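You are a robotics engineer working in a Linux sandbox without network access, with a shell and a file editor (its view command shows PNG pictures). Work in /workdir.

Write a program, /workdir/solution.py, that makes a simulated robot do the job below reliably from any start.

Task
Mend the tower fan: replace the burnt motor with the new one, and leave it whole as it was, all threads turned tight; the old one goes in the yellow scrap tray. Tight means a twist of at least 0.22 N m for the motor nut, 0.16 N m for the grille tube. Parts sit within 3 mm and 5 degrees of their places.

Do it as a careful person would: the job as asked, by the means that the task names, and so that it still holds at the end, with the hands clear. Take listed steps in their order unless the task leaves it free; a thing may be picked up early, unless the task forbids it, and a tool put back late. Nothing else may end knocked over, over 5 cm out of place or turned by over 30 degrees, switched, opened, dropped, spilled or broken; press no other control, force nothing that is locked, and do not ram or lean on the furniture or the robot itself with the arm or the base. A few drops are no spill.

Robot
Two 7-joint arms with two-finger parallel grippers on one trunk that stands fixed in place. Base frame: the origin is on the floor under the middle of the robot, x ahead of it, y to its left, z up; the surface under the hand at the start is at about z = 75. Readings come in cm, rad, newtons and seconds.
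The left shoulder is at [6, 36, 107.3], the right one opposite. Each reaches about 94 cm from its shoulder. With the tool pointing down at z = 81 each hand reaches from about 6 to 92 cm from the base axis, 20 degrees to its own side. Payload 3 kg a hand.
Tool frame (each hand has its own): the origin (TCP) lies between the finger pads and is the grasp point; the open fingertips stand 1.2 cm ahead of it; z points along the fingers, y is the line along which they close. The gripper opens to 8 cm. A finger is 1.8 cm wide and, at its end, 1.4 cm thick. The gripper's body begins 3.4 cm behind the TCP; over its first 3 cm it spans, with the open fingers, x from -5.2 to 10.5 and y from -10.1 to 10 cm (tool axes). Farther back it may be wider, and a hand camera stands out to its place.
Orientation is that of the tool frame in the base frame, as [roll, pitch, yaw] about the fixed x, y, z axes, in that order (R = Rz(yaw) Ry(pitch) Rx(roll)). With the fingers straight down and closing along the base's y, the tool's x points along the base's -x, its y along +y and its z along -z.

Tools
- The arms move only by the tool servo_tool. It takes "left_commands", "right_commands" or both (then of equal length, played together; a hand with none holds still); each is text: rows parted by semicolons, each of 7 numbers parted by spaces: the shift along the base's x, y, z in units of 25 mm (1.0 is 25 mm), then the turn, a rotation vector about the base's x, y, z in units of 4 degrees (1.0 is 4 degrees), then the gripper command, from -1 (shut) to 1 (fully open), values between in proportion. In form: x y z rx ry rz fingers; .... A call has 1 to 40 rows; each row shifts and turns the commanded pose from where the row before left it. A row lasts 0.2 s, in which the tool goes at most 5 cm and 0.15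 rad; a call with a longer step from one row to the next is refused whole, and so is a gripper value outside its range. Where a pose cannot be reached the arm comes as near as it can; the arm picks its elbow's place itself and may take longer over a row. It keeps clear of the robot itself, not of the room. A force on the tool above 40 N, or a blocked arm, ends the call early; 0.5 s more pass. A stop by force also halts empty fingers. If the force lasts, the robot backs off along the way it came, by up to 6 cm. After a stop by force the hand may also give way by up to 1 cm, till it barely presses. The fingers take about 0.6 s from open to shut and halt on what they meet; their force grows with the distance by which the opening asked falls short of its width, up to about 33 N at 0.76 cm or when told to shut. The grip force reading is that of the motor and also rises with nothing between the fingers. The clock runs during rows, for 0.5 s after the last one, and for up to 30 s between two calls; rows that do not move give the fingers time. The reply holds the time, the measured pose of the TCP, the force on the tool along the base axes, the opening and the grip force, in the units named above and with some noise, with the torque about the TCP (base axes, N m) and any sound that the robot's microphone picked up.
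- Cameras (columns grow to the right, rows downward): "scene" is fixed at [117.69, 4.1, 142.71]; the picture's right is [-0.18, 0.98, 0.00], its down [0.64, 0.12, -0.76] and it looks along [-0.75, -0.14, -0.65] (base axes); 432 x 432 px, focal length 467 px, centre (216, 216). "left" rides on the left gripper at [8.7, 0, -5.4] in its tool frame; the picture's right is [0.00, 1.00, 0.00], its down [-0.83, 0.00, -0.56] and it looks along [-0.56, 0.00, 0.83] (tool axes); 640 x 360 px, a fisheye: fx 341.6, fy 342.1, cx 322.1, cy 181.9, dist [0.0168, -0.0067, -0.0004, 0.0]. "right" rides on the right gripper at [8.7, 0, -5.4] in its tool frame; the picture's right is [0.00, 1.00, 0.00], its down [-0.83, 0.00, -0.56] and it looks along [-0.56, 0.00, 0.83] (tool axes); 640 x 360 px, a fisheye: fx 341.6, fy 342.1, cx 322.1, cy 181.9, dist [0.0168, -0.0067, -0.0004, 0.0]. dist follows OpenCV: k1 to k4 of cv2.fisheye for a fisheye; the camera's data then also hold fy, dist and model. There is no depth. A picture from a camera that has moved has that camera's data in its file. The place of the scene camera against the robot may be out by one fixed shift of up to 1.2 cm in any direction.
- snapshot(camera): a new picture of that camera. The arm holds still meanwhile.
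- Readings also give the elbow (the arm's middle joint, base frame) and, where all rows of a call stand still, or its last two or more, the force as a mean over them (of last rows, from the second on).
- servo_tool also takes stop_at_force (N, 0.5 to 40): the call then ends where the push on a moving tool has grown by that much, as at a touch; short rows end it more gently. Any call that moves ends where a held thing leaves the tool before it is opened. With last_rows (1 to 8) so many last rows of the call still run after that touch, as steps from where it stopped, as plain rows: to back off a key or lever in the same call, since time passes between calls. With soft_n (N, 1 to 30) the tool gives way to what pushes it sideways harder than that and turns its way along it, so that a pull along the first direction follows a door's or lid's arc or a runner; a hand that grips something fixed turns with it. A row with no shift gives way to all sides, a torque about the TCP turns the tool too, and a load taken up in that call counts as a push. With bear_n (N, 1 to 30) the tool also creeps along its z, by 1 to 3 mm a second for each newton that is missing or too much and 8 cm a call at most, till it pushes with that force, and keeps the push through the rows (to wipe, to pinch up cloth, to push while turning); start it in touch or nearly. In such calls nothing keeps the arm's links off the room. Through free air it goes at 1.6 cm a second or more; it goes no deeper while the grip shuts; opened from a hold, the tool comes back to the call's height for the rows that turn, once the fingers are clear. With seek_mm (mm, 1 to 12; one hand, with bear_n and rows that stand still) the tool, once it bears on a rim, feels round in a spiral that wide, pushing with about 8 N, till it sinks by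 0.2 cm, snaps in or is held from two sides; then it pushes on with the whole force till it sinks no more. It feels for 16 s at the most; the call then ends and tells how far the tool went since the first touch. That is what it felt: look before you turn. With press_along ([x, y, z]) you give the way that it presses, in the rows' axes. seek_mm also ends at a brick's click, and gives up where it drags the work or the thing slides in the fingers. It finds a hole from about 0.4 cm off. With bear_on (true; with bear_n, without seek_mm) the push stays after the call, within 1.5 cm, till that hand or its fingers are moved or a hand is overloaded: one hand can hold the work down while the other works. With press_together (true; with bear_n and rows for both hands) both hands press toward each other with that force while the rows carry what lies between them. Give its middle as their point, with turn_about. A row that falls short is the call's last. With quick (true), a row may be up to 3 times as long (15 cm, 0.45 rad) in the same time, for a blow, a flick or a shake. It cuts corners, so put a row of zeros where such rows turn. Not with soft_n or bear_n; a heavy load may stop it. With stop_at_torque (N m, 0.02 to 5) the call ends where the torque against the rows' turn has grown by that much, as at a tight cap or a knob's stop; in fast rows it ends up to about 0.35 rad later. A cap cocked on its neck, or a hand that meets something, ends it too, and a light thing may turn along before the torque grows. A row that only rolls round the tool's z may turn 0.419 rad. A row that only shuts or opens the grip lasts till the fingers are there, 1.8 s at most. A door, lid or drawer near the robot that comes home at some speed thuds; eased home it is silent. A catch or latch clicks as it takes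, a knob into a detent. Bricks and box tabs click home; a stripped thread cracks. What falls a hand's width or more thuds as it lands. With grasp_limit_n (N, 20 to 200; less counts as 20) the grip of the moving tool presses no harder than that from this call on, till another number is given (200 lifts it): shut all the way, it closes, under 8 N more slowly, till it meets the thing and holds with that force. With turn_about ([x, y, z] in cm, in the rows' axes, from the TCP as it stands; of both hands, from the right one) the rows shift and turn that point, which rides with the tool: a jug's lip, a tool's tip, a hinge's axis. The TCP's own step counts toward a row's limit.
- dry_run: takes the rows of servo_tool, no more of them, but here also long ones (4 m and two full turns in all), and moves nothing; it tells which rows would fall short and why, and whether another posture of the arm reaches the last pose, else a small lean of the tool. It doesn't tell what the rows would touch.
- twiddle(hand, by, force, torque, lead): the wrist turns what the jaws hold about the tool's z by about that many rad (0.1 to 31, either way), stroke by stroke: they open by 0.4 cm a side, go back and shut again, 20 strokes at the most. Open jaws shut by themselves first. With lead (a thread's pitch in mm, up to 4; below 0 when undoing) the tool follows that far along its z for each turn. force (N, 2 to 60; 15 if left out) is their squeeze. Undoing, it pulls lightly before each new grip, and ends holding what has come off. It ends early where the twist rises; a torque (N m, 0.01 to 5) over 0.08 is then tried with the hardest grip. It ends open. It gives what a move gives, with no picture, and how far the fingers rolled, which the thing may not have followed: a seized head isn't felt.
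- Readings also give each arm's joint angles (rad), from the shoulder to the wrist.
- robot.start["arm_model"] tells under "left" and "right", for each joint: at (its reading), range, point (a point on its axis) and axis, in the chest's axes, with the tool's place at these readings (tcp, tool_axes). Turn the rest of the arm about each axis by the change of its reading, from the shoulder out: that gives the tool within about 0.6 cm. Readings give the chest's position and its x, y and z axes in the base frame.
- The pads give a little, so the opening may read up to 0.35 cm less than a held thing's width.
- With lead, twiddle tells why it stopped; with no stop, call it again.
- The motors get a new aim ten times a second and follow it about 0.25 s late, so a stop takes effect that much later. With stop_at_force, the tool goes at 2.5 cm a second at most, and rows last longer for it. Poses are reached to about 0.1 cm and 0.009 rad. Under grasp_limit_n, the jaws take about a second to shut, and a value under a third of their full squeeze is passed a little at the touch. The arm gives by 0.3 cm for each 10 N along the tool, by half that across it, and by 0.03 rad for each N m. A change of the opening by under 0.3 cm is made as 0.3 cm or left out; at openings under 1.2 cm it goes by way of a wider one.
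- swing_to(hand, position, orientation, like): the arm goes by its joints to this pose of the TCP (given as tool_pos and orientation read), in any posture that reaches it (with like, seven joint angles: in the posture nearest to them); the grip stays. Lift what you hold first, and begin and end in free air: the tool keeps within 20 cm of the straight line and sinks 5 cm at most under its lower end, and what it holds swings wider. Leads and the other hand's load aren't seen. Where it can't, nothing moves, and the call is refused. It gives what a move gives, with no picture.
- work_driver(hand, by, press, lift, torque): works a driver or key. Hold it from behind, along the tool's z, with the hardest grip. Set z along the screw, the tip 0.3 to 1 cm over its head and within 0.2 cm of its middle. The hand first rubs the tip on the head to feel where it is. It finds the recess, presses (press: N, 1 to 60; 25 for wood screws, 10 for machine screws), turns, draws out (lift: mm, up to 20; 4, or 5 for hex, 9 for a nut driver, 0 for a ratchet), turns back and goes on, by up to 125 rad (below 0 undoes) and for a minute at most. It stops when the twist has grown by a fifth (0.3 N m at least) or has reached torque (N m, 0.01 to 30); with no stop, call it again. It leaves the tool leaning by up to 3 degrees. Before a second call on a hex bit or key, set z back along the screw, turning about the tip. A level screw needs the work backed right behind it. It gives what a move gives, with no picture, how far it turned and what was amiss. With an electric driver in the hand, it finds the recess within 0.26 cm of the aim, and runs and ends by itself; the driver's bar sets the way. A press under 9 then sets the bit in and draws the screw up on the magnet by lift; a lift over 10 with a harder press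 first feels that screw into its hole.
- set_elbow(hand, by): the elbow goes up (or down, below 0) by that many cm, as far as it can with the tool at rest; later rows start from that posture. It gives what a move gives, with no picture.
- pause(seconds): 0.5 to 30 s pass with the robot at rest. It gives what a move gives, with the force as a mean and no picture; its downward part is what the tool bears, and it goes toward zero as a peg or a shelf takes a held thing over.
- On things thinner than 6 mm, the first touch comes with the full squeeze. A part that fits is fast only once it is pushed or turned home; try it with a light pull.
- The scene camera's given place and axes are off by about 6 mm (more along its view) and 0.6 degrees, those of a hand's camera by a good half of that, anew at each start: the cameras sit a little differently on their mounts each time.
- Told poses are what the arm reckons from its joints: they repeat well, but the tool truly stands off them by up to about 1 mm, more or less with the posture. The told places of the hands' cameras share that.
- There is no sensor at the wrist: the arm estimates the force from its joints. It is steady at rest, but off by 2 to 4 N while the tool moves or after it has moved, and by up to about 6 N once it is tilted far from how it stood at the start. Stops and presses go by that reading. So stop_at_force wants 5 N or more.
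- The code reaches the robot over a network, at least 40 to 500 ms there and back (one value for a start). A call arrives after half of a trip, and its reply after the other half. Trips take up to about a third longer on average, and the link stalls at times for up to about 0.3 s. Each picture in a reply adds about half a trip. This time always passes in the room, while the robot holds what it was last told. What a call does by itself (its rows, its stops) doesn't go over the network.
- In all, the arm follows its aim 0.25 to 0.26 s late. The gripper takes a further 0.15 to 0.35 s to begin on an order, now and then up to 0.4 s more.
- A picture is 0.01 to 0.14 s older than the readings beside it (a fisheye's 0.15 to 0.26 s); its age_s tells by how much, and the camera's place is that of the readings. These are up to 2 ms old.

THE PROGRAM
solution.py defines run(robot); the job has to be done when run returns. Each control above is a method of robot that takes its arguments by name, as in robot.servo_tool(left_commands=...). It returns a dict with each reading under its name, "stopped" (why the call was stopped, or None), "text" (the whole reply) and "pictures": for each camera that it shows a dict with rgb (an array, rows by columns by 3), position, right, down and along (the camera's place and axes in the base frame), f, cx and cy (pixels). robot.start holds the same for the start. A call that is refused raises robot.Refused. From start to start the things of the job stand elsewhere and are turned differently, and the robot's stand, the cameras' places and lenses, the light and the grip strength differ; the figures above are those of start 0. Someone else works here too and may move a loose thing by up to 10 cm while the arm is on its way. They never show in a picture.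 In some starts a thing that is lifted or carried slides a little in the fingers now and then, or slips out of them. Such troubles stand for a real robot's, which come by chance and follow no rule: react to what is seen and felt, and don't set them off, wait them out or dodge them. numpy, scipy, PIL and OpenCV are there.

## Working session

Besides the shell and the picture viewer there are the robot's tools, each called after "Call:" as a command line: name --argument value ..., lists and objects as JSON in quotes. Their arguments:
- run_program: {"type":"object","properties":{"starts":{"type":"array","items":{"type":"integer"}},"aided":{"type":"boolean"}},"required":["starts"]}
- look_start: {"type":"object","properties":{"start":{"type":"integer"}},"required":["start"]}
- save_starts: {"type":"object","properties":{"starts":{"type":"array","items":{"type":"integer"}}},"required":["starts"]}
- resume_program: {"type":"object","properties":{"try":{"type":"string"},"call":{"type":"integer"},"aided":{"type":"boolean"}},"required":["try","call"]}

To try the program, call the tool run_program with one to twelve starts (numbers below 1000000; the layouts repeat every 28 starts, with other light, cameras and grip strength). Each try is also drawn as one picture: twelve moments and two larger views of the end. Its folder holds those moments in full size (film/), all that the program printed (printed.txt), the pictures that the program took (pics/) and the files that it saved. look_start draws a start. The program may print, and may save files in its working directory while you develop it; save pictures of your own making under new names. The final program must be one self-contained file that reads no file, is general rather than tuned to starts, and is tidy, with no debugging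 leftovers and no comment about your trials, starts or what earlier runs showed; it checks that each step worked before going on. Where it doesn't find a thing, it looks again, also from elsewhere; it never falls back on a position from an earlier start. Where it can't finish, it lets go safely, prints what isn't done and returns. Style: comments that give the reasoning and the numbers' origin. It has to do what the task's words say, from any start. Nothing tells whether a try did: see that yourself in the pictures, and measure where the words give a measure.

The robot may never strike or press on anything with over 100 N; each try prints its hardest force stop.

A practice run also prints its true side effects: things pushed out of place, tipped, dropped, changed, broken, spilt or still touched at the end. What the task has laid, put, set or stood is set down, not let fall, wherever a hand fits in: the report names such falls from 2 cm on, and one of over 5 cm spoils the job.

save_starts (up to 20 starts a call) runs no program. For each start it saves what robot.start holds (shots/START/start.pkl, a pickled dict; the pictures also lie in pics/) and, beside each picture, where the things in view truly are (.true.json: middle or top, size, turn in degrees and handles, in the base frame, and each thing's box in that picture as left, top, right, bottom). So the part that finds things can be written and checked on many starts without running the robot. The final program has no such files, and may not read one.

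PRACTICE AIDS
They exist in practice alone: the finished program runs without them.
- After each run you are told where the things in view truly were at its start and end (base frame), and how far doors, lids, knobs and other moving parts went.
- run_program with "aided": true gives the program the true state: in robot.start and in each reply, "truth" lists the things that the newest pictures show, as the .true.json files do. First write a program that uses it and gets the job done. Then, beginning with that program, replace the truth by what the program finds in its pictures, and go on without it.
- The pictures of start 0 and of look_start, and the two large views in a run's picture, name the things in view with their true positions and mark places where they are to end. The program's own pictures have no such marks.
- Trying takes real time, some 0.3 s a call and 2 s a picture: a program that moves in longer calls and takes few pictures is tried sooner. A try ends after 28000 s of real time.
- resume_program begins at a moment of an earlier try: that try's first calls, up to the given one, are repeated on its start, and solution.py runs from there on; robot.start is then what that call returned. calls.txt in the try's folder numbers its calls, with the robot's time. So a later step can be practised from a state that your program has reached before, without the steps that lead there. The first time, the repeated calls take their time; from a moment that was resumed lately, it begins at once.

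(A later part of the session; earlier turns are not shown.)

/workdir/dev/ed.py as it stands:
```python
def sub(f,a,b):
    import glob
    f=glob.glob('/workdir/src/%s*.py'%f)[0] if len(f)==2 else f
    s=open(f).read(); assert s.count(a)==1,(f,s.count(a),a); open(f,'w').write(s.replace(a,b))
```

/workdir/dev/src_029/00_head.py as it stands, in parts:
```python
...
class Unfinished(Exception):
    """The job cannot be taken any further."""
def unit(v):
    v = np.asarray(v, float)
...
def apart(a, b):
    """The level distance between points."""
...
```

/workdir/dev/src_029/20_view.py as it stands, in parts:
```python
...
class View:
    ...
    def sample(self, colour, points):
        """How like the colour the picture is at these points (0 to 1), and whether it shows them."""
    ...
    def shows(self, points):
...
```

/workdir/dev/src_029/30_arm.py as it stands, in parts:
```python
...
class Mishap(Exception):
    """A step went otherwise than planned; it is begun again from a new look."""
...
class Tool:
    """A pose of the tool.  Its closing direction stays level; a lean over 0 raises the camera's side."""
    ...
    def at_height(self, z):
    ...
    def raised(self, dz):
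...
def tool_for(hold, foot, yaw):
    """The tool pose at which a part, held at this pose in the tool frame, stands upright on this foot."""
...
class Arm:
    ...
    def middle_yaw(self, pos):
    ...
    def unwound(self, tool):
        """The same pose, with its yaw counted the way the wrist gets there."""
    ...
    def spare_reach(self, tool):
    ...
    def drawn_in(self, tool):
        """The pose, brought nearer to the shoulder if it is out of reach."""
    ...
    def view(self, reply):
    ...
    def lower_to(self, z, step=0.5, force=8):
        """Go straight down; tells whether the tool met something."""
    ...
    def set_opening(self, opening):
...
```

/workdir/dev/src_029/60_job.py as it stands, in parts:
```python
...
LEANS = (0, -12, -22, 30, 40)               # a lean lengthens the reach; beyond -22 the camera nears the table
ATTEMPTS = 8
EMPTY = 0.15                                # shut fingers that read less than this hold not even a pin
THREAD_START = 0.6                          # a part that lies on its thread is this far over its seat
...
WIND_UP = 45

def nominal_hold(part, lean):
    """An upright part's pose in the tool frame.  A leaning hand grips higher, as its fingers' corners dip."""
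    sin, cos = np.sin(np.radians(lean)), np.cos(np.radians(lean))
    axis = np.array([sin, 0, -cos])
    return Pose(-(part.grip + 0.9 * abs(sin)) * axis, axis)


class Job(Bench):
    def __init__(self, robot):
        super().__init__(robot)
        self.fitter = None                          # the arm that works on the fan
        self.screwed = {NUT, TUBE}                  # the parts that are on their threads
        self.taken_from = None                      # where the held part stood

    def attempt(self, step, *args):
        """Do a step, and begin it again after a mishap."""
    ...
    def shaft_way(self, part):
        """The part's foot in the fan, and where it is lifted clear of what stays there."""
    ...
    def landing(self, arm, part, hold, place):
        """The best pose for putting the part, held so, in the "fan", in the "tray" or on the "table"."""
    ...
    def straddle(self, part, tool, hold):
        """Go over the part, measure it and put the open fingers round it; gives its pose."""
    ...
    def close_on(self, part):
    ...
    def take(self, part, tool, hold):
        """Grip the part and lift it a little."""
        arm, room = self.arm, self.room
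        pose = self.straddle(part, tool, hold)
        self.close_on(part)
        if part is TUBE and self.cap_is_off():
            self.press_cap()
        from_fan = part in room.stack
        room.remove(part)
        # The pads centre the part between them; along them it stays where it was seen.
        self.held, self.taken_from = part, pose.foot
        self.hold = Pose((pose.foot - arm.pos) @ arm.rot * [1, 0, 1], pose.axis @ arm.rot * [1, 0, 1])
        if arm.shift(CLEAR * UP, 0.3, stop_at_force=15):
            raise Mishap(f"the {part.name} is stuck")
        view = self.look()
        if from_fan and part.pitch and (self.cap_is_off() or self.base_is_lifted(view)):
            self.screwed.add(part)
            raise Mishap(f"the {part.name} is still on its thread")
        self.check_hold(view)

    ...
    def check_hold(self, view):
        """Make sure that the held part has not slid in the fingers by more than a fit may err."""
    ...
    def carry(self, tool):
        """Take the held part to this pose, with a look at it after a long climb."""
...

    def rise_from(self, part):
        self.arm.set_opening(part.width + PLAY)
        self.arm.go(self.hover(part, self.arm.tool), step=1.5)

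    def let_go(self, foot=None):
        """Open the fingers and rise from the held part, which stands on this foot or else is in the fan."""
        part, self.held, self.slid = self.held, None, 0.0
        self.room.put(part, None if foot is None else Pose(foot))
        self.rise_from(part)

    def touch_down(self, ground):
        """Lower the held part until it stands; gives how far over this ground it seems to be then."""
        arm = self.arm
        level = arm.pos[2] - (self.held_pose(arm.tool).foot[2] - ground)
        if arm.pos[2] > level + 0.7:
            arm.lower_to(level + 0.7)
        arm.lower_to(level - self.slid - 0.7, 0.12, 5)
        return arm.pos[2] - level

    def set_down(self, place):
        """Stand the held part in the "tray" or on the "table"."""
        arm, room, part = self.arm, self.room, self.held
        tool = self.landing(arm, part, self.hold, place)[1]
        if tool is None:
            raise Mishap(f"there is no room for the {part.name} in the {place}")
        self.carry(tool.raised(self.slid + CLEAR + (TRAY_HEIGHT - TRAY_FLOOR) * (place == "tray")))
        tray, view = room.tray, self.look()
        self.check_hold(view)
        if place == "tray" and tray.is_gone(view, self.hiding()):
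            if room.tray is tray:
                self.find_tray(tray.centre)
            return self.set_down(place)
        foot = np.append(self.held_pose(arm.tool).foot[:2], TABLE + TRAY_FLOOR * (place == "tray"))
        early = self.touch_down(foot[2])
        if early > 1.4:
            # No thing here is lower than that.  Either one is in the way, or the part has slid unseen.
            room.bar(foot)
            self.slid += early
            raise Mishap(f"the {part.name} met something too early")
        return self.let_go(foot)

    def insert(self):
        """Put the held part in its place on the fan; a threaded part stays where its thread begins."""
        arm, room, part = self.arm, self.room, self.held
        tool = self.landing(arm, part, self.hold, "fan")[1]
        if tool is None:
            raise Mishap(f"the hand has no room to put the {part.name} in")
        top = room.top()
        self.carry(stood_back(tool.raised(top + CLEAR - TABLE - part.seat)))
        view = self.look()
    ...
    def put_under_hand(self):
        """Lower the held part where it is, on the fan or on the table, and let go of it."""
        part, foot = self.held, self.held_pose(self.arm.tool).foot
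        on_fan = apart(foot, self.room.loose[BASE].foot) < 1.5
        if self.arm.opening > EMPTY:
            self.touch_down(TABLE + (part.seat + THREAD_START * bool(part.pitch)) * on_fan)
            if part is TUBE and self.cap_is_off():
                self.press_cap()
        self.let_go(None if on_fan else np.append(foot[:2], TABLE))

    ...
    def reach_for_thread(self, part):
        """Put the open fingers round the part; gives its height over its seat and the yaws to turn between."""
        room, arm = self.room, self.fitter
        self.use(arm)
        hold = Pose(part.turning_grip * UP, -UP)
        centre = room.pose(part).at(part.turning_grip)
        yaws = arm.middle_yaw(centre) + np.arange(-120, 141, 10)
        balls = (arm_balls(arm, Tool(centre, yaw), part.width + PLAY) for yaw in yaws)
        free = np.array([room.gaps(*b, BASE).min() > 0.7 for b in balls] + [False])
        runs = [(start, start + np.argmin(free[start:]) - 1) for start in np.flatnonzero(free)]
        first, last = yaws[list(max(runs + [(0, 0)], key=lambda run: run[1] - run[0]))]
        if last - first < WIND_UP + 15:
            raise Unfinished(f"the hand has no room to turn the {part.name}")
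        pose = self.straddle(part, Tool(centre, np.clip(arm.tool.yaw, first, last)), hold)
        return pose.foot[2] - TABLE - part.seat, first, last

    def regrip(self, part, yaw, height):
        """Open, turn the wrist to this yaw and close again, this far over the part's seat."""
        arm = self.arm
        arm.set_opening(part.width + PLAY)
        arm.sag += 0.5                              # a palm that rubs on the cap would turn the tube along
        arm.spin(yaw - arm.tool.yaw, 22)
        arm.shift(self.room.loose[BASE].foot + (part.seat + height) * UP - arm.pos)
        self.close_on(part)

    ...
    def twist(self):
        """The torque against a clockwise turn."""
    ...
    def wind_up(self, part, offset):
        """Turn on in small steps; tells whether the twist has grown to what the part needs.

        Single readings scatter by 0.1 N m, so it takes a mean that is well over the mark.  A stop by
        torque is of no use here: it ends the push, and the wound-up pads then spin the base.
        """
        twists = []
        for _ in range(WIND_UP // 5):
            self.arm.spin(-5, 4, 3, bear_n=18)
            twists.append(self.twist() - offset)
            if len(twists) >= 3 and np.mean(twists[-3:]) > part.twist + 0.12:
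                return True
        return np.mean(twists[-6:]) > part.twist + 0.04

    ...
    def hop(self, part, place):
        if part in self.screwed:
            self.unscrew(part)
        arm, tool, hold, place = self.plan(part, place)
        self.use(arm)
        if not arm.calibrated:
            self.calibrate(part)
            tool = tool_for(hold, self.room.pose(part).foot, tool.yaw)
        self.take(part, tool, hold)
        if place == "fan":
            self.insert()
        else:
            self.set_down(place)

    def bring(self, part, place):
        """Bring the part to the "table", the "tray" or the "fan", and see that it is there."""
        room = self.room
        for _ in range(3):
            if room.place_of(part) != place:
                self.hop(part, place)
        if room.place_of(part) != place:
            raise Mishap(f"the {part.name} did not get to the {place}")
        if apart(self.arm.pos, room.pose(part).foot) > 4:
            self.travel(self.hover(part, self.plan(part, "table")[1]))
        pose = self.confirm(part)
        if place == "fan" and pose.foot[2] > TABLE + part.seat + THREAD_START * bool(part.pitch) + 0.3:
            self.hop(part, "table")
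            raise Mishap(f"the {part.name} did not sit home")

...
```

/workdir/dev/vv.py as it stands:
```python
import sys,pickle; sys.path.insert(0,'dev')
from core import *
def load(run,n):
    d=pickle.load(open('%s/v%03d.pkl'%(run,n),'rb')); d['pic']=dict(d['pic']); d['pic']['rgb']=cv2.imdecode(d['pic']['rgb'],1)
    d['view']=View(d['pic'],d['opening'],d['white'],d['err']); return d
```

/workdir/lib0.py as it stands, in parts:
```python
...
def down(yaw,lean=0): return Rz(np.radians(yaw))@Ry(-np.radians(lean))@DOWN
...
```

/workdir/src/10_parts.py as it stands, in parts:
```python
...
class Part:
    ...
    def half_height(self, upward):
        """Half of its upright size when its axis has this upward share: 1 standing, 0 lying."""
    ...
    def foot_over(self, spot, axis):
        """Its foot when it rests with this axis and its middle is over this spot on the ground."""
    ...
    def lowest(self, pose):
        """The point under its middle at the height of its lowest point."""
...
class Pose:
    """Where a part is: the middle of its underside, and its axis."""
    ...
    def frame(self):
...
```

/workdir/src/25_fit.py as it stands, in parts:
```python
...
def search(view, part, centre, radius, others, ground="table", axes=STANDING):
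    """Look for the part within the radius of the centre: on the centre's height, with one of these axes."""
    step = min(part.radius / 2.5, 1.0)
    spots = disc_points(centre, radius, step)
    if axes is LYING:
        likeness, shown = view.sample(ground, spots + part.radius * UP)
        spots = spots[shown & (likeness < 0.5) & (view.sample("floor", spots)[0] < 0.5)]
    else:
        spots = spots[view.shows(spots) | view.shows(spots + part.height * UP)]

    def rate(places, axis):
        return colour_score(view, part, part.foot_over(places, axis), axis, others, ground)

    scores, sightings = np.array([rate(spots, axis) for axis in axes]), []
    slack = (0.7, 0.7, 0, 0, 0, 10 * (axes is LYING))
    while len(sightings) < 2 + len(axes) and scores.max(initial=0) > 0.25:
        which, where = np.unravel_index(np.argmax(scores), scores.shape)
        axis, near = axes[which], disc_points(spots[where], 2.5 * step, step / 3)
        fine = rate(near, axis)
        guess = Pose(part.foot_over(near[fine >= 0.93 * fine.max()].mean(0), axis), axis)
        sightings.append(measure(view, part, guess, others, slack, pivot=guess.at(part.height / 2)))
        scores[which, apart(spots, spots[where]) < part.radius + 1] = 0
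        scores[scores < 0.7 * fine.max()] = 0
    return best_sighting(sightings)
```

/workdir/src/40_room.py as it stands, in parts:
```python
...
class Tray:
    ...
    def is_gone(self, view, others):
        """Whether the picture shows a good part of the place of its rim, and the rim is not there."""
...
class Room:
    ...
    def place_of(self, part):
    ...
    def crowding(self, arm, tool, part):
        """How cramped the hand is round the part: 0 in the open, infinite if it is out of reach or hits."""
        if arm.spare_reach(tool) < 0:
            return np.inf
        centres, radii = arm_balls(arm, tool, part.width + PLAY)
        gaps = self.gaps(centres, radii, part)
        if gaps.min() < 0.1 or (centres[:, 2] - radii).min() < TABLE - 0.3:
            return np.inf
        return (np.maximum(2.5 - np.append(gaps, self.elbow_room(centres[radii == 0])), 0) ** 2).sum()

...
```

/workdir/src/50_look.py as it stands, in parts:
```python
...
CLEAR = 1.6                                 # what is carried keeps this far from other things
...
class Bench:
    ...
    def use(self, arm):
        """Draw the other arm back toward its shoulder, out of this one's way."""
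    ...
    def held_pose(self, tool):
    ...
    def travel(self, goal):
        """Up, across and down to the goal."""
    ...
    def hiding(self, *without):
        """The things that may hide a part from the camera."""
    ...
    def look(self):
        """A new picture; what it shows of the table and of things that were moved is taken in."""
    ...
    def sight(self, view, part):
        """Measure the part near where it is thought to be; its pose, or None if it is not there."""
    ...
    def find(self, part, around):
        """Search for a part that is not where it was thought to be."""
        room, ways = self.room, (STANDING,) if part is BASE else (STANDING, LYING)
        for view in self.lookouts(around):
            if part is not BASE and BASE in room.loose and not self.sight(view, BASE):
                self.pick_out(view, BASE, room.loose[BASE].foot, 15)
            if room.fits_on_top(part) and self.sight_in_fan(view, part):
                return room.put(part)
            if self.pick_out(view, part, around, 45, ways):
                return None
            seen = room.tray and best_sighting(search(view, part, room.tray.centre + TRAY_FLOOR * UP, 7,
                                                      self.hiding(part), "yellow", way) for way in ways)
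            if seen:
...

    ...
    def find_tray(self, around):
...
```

View /workdir/v/a.png

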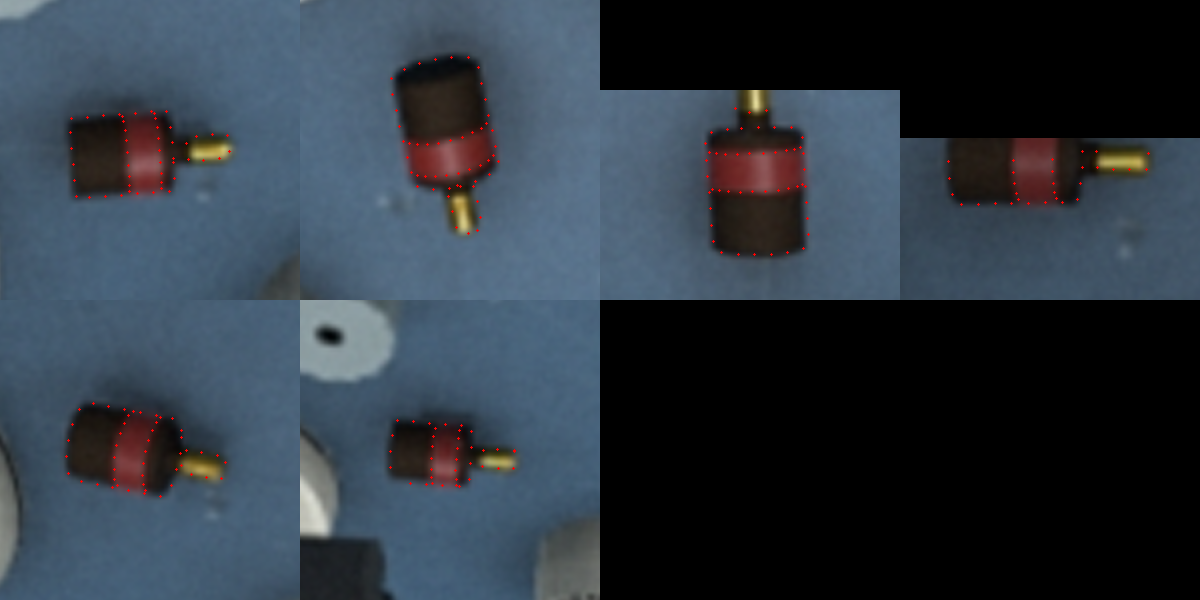

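```bash
cd /workdir && python3 - <<'E'
import sys; sys.path.insert(0,'dev')
from ed import sub
sub('25','''        likeness, shown = view.sample(ground, spots + part.radius * UP)
        spots = spots[shown & (likeness < 0.5) & (view.sample("floor", spots)[0] < 0.5)]
''','''        middles = spots + part.radius * UP
        likeness = np.max([view.sample(colour, middles)[0] for colour, *_ in part.bands], axis=0)
        spots = spots[view.shows(middles) & (likeness > 0.2)]
''')
E
python3 dev/t10.py; sed -n 60,135p src/60_job.py
```

```text
152 0.9s (array([66.42, -5.21, 76.21]), 119, np.float32(0.94), np.float64(0.75)) None
154 1.6s (array([66.44, -5.18, 76.21]), 120, np.float32(0.9), np.float64(0.72)) None
156 1.0s (array([66.47, -5.12, 76.21]), 120, np.float32(0.98), np.float64(0.72)) None
158 0.2s None None
160 0.3s (array([66.25, -5.11, 76.21]), 120, np.float32(1.0), np.float64(0.85)) None
162 1.0s (array([66.32, -5.26, 76.21]), 119, np.float32(0.96), np.float64(0.67)) None
164 1.1s (array([66.61, -5.35, 76.21]), 119, np.float32(0.92), np.float64(0.68)) None

    def best_tool(self, arm, part, hold, *feet):
        """The least cramped yaw for holding the part at all of these feet: its cost and the first pose."""
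        best = np.inf, None
        for roll in range(-135, 136, 15):
            tools = [tool_for(hold, foot, arm.middle_yaw(feet[0]) + roll) for foot in feet]
            cost = abs(roll + ROLL_MIDDLE[arm.side]) / 150
            if self.held:                           # turning a leaning hand swings the whole forearm round
                cost += abs(tools[0].lean * (tools[0].yaw - arm.tool.yaw)) / 2000
            for tool in tools:
                cost += self.room.crowding(arm, tool, part) + max(1.5 - arm.spare_reach(tool), 0)
            best = min(best, (cost, tools[0]), key=lambda choice: choice[0])
        return best

    def shaft_way(self, part):
        """The part's foot in the fan, and where it is lifted clear of what stays there."""
        foot = self.room.loose[BASE].foot
        return foot + part.seat * UP, np.append(foot[:2], self.room.top(part) + CLEAR)

    def landing(self, arm, part, hold, place):
        """The best pose for putting the part, held so, in the "fan", in the "tray" or on the "table"."""
        room = self.room
        if place == "fan":
            # Only the tube has to be lifted so high that it may take a lean to reach.
            suits = arm is self.fitter and abs(hold.axis[0]) < (0.4 if part is TUBE else 0.1)
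            return self.best_tool(arm, part, hold, *self.shaft_way(part)) if suits else (np.inf, None)
        if place == "tray":
            options = sorted(((0.2 * np.linalg.norm(local), room.tray.place(local))
                              for local in grid(np.linspace(-3.5, 3.5, 5), [-1.5, 0, 1.5], [TRAY_FLOOR])),
                             key=lambda option: option[0])
        else:
            # The arm that takes it on must reach it with the fingers straight down.
            taker = self.nearer_arm(room.tray.centre) if part is OLD_MOTOR else self.fitter
            start = self.held_pose(arm.tool).foot if self.held else room.pose(part).foot
            options = [(cost, spot) for cost, spot in room.spots(part, start)
                       if all(40 < apart(spot, a.shoulder) < 76 for a in (arm, taker))]
        best = np.inf, None
        for extra, foot in options[:40]:
            if extra < best[0]:
                cost, tool = self.best_tool(arm, part, hold, foot)
                best = min(best, (extra + cost, tool), key=lambda choice: choice[0])
        return best

    def plan(self, part, place):
        """Arm, gripping pose and hold for taking the part there, or for taking it to a nearer spot first."""
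        in_fan, choices = part in self.room.stack, []
        feet = self.shaft_way(part) if in_fan else [self.room.pose(part).foot]
        for arm in [self.fitter] if in_fan else self.arms:
            for lean in LEANS[:3 if part is TUBE else 1 if in_fan else None]:
                hold = nominal_hold(part, lean)
                cost, tool = self.best_tool(arm, part, hold, *feet)
                cost += abs(lean) / 12 + 2 * (arm is not self.arm)
                if cost < min([c[0] for c in choices] + [np.inf]):
                    onward = 0 if place == "table" else self.landing(arm, part, hold, place)[0]
                    detour = 8 if in_fan else 1000
                    choices += [(cost + onward, arm, tool, hold, place), (cost + detour, arm, tool, hold, "table")]
        if not choices:
            raise Unfinished(f"no hand gets at the {part.name}")
        return min(choices, key=lambda choice: choice[0])[1:]

    def hover(self, part, tool):
        """The pose over the gripping pose from which the fingers clear the part."""
        top = self.room.top() if part in self.room.stack else self.room.pose(part).foot[2] + part.height
        return self.arm.drawn_in(tool.at_height(top + 1.5 + CLEAR))

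    # ---- gripping and letting go

    def straddle(self, part, tool, hold):
        """Go over the part, measure it and put the open fingers round it; gives its pose."""
        arm = self.arm
        arm.set_opening(part.width + PLAY)
        self.travel(self.hover(part, tool))
        pose = self.confirm(part)
        planned, tool = tool, tool_for(hold, pose.foot, tool.yaw)
        if apart(planned.pos, tool.pos) > 1:
            raise Mishap(f"the {part.name} has been moved")
```

```bash
cd /workdir && python3 - <<'E'
import sys; sys.path.insert(0,'dev')
from ed import sub
a=open('src/60_job.py').read()
def swap(a,start,end,new):
    i=a.index(start); j=a.index(end,i); return a[:i]+new+a[j:]
a=swap(a,'def nominal_hold','class Job','''def upward(lean):
    """The way up, in the frame of a tool with this lean."""
    return np.array([np.sin(np.radians(lean)), 0, -np.cos(np.radians(lean))])


def nominal_hold(part, lean):
    """An upright part's pose in the tool frame.  A leaning hand grips higher, as its fingers' corners dip."""
    axis = upward(lean)
    return Pose(-(part.grip + 0.9 * abs(axis[0])) * axis, axis)


def grip_across(part, pose, lean, turn=0):
    """The tool pose for a lying part: at its middle to carry it, or leaning and near its top to stand it up."""
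    pos = pose.at(min(part.grip, part.bodies[0][-1][1] - 0.35) if lean else part.bodies[0][-1][1] / 2 + 0.3)
    ground = part.lowest(pose)[2]
    return Tool(np.append(pos[:2], max(pos[2], ground + 1.6)), pose.heading + turn, lean)


def aimed(tool, hold, pose):
    """The tool pose, shifted (and for a lying part turned) so that it holds the part at this pose so."""
    if pose.fallen:
        tool = replace(tool, yaw=tool.yaw + pose.heading - Pose(pose.foot, tool.rot @ hold.axis).heading)
    return replace(tool, pos=pose.foot - tool.rot @ hold.foot)


def stances(part, hold):
    """The ways to put down a part that is held so, the best first; each is told as an upright part's hold.

    A part held crosswise is laid down.  If standing it up takes more lean than the camera has room for,
    it is let go on its edge, at under 0.6 of the angle at which it would tip over.
    """
    lean = np.degrees(np.arctan2(hold.axis[0], -hold.axis[2]))
    spare = 0.6 * np.degrees(np.arctan2(part.radius, part.height / 2)) if lean < -25 else 1
    for up in map(upward, [0] if abs(lean) > 75 else lean + np.arange(0, spare, 4)):
        yield Pose(hold.at(part.height / 2) - part.half_height(hold.axis @ up) * up, up)


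''')
a=swap(a,'    def best_tool','    def shaft_way','''    def cramp(self, arm, part, *tools):
        """How badly these poses suit the hand at the part: for lack of room and of reach."""
        return sum(self.room.crowding(arm, tool, part) + max(1.5 - arm.spare_reach(tool), 0) for tool in tools)

    def best_tool(self, arm, part, hold, *feet):
        """The least cramped yaw for holding the part at all of these feet: its cost and the first pose."""
        best = np.inf, None
        for roll in range(-135, 136, 15):
            tools = [tool_for(hold, foot, arm.middle_yaw(feet[0]) + roll) for foot in feet]
            cost = abs(roll + ROLL_MIDDLE[arm.side]) / 150
            if self.held:
                # Turning a leaning hand swings the whole forearm round.
                cost += abs(tools[0].lean * (tools[0].yaw - arm.tool.yaw)) / 2000
                if self.held_pose(tools[0]).fallen and part is not OLD_MOTOR:
                    tools.append(grip_across(part, self.held_pose(tools[0]), RIGHTING_LEAN))
            best = min(best, (cost + self.cramp(arm, part, *tools), tools[0]), key=lambda choice: choice[0])
        return best

''')
a=swap(a,'            start = self.held_pose(arm.tool)','    # ---- gripping and','''            start = self.held_pose(arm.tool).foot if self.held else room.pose(part).foot
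            size = max(part.radius, part.height / 2 * (abs(hold.axis[0]) > 0.96))
            options = [(cost, spot) for cost, spot in room.spots(part, start, size)
                       if all(40 < apart(spot, a.shoulder) < 76 for a in (arm, taker))]
        best = np.inf, None
        for stance in stances(part, hold):
            for extra, foot in options[:40]:
                if extra < best[0]:
                    cost, tool = self.best_tool(arm, part, stance, foot)
                    best = min(best, (extra + cost, tool), key=lambda choice: choice[0])
            if best[1]:
                break
        return best

    def grips(self, arm, part):
        """The ways for this arm to grip the part: cost, tool pose and hold."""
        pose, in_fan = self.room.pose(part), part in self.room.stack
        if pose.fallen:
            # The burnt motor may stay lying.  For the others a grip from above only serves to lay them better.
            for lean, turn in [(0, 0), (0, 180), (RIGHTING_LEAN, 0)]:
                tool = grip_across(part, pose, lean, turn)
                cost = self.cramp(arm, part, tool) + 10 * (lean == 0 and part is not OLD_MOTOR)
                yield cost, tool, Pose((pose.foot - tool.pos) @ tool.rot, pose.axis @ tool.rot)
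            return
        for lean in LEANS[:3 if part is TUBE else 1 if in_fan else None]:
            hold = nominal_hold(part, lean)
            yield *self.best_tool(arm, part, hold, *(self.shaft_way(part) if in_fan else [pose.foot])), hold

    def plan(self, part, place):
        """Arm, gripping pose and hold for taking the part there, or for taking it to a nearer spot first."""
        in_fan, choices = part in self.room.stack, []
        for arm in [self.fitter] if in_fan else self.arms:
            for cost, tool, hold in self.grips(arm, part):
                cost += (abs(tool.lean) / 12 if tool else 0) + 2 * (arm is not self.arm)
                if cost < min([c[0] for c in choices] + [np.inf]):
                    onward = 0 if place == "table" else self.landing(arm, part, hold, place)[0]
                    detour = 8 if in_fan else 1000
                    choices += [(cost + onward, arm, tool, hold, place), (cost + detour, arm, tool, hold, "table")]
        if not choices:
            raise Unfinished(f"no hand gets at the {part.name}")
        return min(choices, key=lambda choice: choice[0])[1:]

    def hover(self, part, tool):
        """The pose over the gripping pose from which the fingers clear the part."""
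        pose = self.room.pose(part)
        top = self.room.top() if part in self.room.stack else part.lowest(pose)[2] + 2 * part.half_height(pose.axis[2])
        return self.arm.drawn_in(tool.at_height(top + 1.5 + CLEAR))

''')
a=swap(a,'    def rise_from','    def insert','''    def rise_from(self, part):
        arm = self.arm
        arm.set_opening(part.width + PLAY)
        if self.hover(part, arm.tool).pos[2] > arm.pos[2]:
            arm.go(self.hover(part, arm.tool), step=1.5)

    def let_go(self, ground=None):
        """Open the fingers and rise from the held part, which rests on this ground or else is in the fan."""
        part, pose = self.held, self.held_pose(self.arm.tool)
        self.held, self.slid = None, 0.0
        if ground is None:
            self.room.put(part)
        else:
            axis = unit(pose.axis * [1, 1, 0]) if pose.fallen else UP
            self.room.put(part, Pose(part.foot_over(np.append(part.lowest(pose)[:2], ground), axis), axis))
        self.rise_from(part)

    def touch_down(self, ground):
        """Lower the held part until it rests; gives how far over this ground it seems to be then."""
        arm = self.arm
        level = arm.pos[2] - (self.held.lowest(self.held_pose(arm.tool))[2] - ground)
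        if arm.pos[2] > level + 0.7:
            arm.lower_to(level + 0.7)
        arm.lower_to(level - self.slid - 0.7, 0.12, 5)
        return arm.pos[2] - level

    def set_down(self, place):
        """Put the held part down in the "tray" or on the "table"."""
        arm, room, part = self.arm, self.room, self.held
        for again in (True, True, False):
            tool = self.landing(arm, part, self.hold, place)[1]
            if tool is None:
                raise Mishap(f"there is no room for the {part.name} in the {place}")
            self.carry(tool.raised(self.slid + CLEAR + (TRAY_HEIGHT - TRAY_FLOOR) * (place == "tray")))
            tray, view = room.tray, self.look()
            self.check_hold(view)
            if place == "table" or not tray.is_gone(view, self.hiding()):
                break
            if again and room.tray is tray:
                self.find_tray(tray.centre)
        ground = TABLE + TRAY_FLOOR * (place == "tray")
        early = self.touch_down(ground)
        if early > 1.4:
            # No thing here is lower than that.  Either one is in the way, or the part has slid unseen.
            room.bar(arm.pos)
            self.slid += early
            raise Mishap(f"the {part.name} met something too early")
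        self.let_go(ground)

''')
open('src/60_job.py','w').write(a)
sub('60','ATTEMPTS = 8\n','RIGHTING_LEAN = 45                          # a part gripped lying at this lean stands at the opposite one\nATTEMPTS = 8\n')
sub('60','planned, tool = tool, tool_for(hold, pose.foot, tool.yaw)','planned, tool = tool, aimed(tool, hold, pose)')
sub('60','tool = tool_for(hold, self.room.pose(part).foot, tool.yaw)','tool = aimed(tool, hold, self.room.pose(part))')
sub('60','if not arm.calibrated:','if not arm.calibrated and not self.room.pose(part).fallen:')
sub('60','self.let_go(None if on_fan else np.append(foot[:2], TABLE))','self.let_go(None if on_fan else TABLE)')
sub('60','pose.axis @ arm.rot * [1, 0, 1])','unit(pose.axis @ arm.rot * [1, 0, 1]))')
sub('60','''        for _ in range(3):
            if room.place_of(part) != place:
                self.hop(part, place)
        if room.place_of(part) != place:
            raise Mishap(f"the {part.name} did not get to the {place}")
        if apart(self.arm.pos, room.pose(part).foot) > 4:
            self.travel(self.hover(part, self.plan(part, "table")[1]))
''','''        for hops_left in range(4, -1, -1):
            if room.place_of(part) == place and not (place == "table" and room.pose(part).fallen):
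                break
            if not hops_left:
                raise Mishap(f"the {part.name} did not get to the {place}")
            self.hop(part, place)
        if apart(self.arm.pos, room.pose(part).foot) > 4 or self.arm.tool.lean < -25:
            arm, tool = self.plan(part, "table")[:2]
            self.use(arm)
            self.travel(self.hover(part, tool))
''')
# ---- threads
sub('60','''        hold = Pose(part.turning_grip * UP, -UP)
        centre = room.pose(part).at(part.turning_grip)
''','''        centre = room.pose(part).at(part.turning_grip)
''')
sub('60','''        pose = self.straddle(part, Tool(centre, np.clip(arm.tool.yaw, first, last)), hold)
''','''        tool = Tool(room.pose(part).at(part.grip), np.clip(arm.tool.yaw, first, last))
        pose = self.straddle(part, tool, nominal_hold(part, 0))
''')
sub('60','''        """Open, turn the wrist to this yaw and close again, this far over the part's seat."""''','''        """Open, turn the wrist to this yaw and close again: this far over the part's seat, or at a touch."""''')
sub('60','''UP - arm.pos)
        self.close_on(part)''','''UP - arm.pos, 0.2, stop_at_force=6)
        self.close_on(part)''')
sub('60','''        twists = []
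        for _ in range(WIND_UP // 5):''','''        twists = [self.twist() - offset]
        for _ in range(WIND_UP // 5):''')
sub('40','''        if arm.spare_reach(tool) < 0:
            return np.inf''','''        if arm.spare_reach(tool) < 0 or abs(arm.unwound(tool).yaw - arm.middle_yaw(tool.pos)) > ROLL_SPAN:
            return np.inf''')
sub('50','''            if part is not BASE and BASE in room.loose and not self.sight(view, BASE):''','''            if part is not BASE and BASE in room.loose and not self.sight(view, BASE):''')
E
grep -n "ROLL_SPAN\|\.tilt\|search_upright\|ON_GROUND" src/*.py dev/wrap.py; ./build.sh dev; grep -n "def find" -A22 src/50_look.py
```

```text
src/30_arm.py:8:ROLL_MIDDLE, ROLL_SPAN = {"left": -45, "right": 45}, 140
src/40_room.py:178:        if arm.spare_reach(tool) < 0 or abs(arm.unwound(tool).yaw - arm.middle_yaw(tool.pos)) > ROLL_SPAN:
1715 solution.py
126:    def find(self, part, around):
127-        """Search for a part that is not where it was thought to be."""
128-        room, ways = self.room, (STANDING,) if part is BASE else (STANDING, LYING)
129-        for view in self.lookouts(around):
130-            if part is not BASE and BASE in room.loose and not self.sight(view, BASE):
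131-                self.pick_out(view, BASE, room.loose[BASE].foot, 15)
132-            if room.fits_on_top(part) and self.sight_in_fan(view, part):
133-                return room.put(part)
134-            if self.pick_out(view, part, around, 45, ways):
135-                return None
136-            seen = room.tray and best_sighting(search(view, part, room.tray.centre + TRAY_FLOOR * UP, 7,
137-                                                      self.hiding(part), "yellow", way) for way in ways)
138-            if seen:
139-                return room.put(part, seen.pose)
140-        raise Unfinished(f"the {part.name} is nowhere to be seen")
141-
142-    def confirm(self, part):
143-        """Look at the part from here and give its pose; if it is not there, find it and begin again."""
144-        room = self.room
145-        if part in room.stack and self.arm.tool.lean < -5:
146-            self.arm.go(stood_back(self.arm.tool), step=2)
147-        view = self.look()
148-        pose = self.sight(view, part)
--
155:    def find_tray(self, around):
156-        for view in self.lookouts(around):
157-            tray = search_tray(view)
158-            if tray:
159-                self.room.tray = tray
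160-                return
161-        raise Unfinished("the scrap tray is nowhere to be seen")
162-
163-    def calibrate(self, part):
164-        """Find how the camera sits on the hand, from pictures of one part taken from four sides."""
165-        arm, room = self.arm, self.room
166-        shape, views, feet = room.shape(part), [], []
167-        for roll, height in [(135, 15), (45, 7), (-45, 15), (-135, 7)]:
168-            foot = room.loose[part].foot
169-            self.travel(arm.drawn_in(Tool(foot + (shape.height + height) * UP, arm.middle_yaw(foot) + roll)))
170-            views.append(self.look())
171-            if not self.pick_out(views[-1], part, room.loose[part].foot, 4):
172-                self.find(part, foot)
173-                raise Mishap(f"the {part.name} was not where it was expected")
174-            feet.append(room.loose[part].foot)
175-        # A shifted camera sees the part off its place by that shift, which turns with the hand.
176-        terms = np.vstack([np.hstack([np.eye(2), -view.tool_rot[:2, :2]]) for view in views])
177-        x, y, *shift = np.linalg.lstsq(terms, np.ravel([foot[:2] for foot in feet]), rcond=None)[0]
```

```bash
cd /workdir; ls; wc -l src/*.py solution.py; ls runs | tail -20
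```

```text
build.sh
dev
lib0.py
mk.sh
mont.py
ov.py
pics
runs
shots
solution.py
src
start0
v
    62 src/00_head.py
   146 src/10_parts.py
    95 src/20_view.py
   195 src/25_fit.py
   171 src/30_arm.py
   206 src/40_room.py
   206 src/50_look.py
   574 src/60_job.py
  1715 solution.py
  3370 total
028_start16
028_start17
028_start20
028_start23
028_start7
028_start9
029_start56
029_start58
029_start61
029_start62
029_start64
029_start67
029_start68
029_start71
029_start76
029_start78
029_start79
029_start82
030_start67
031_start67
```

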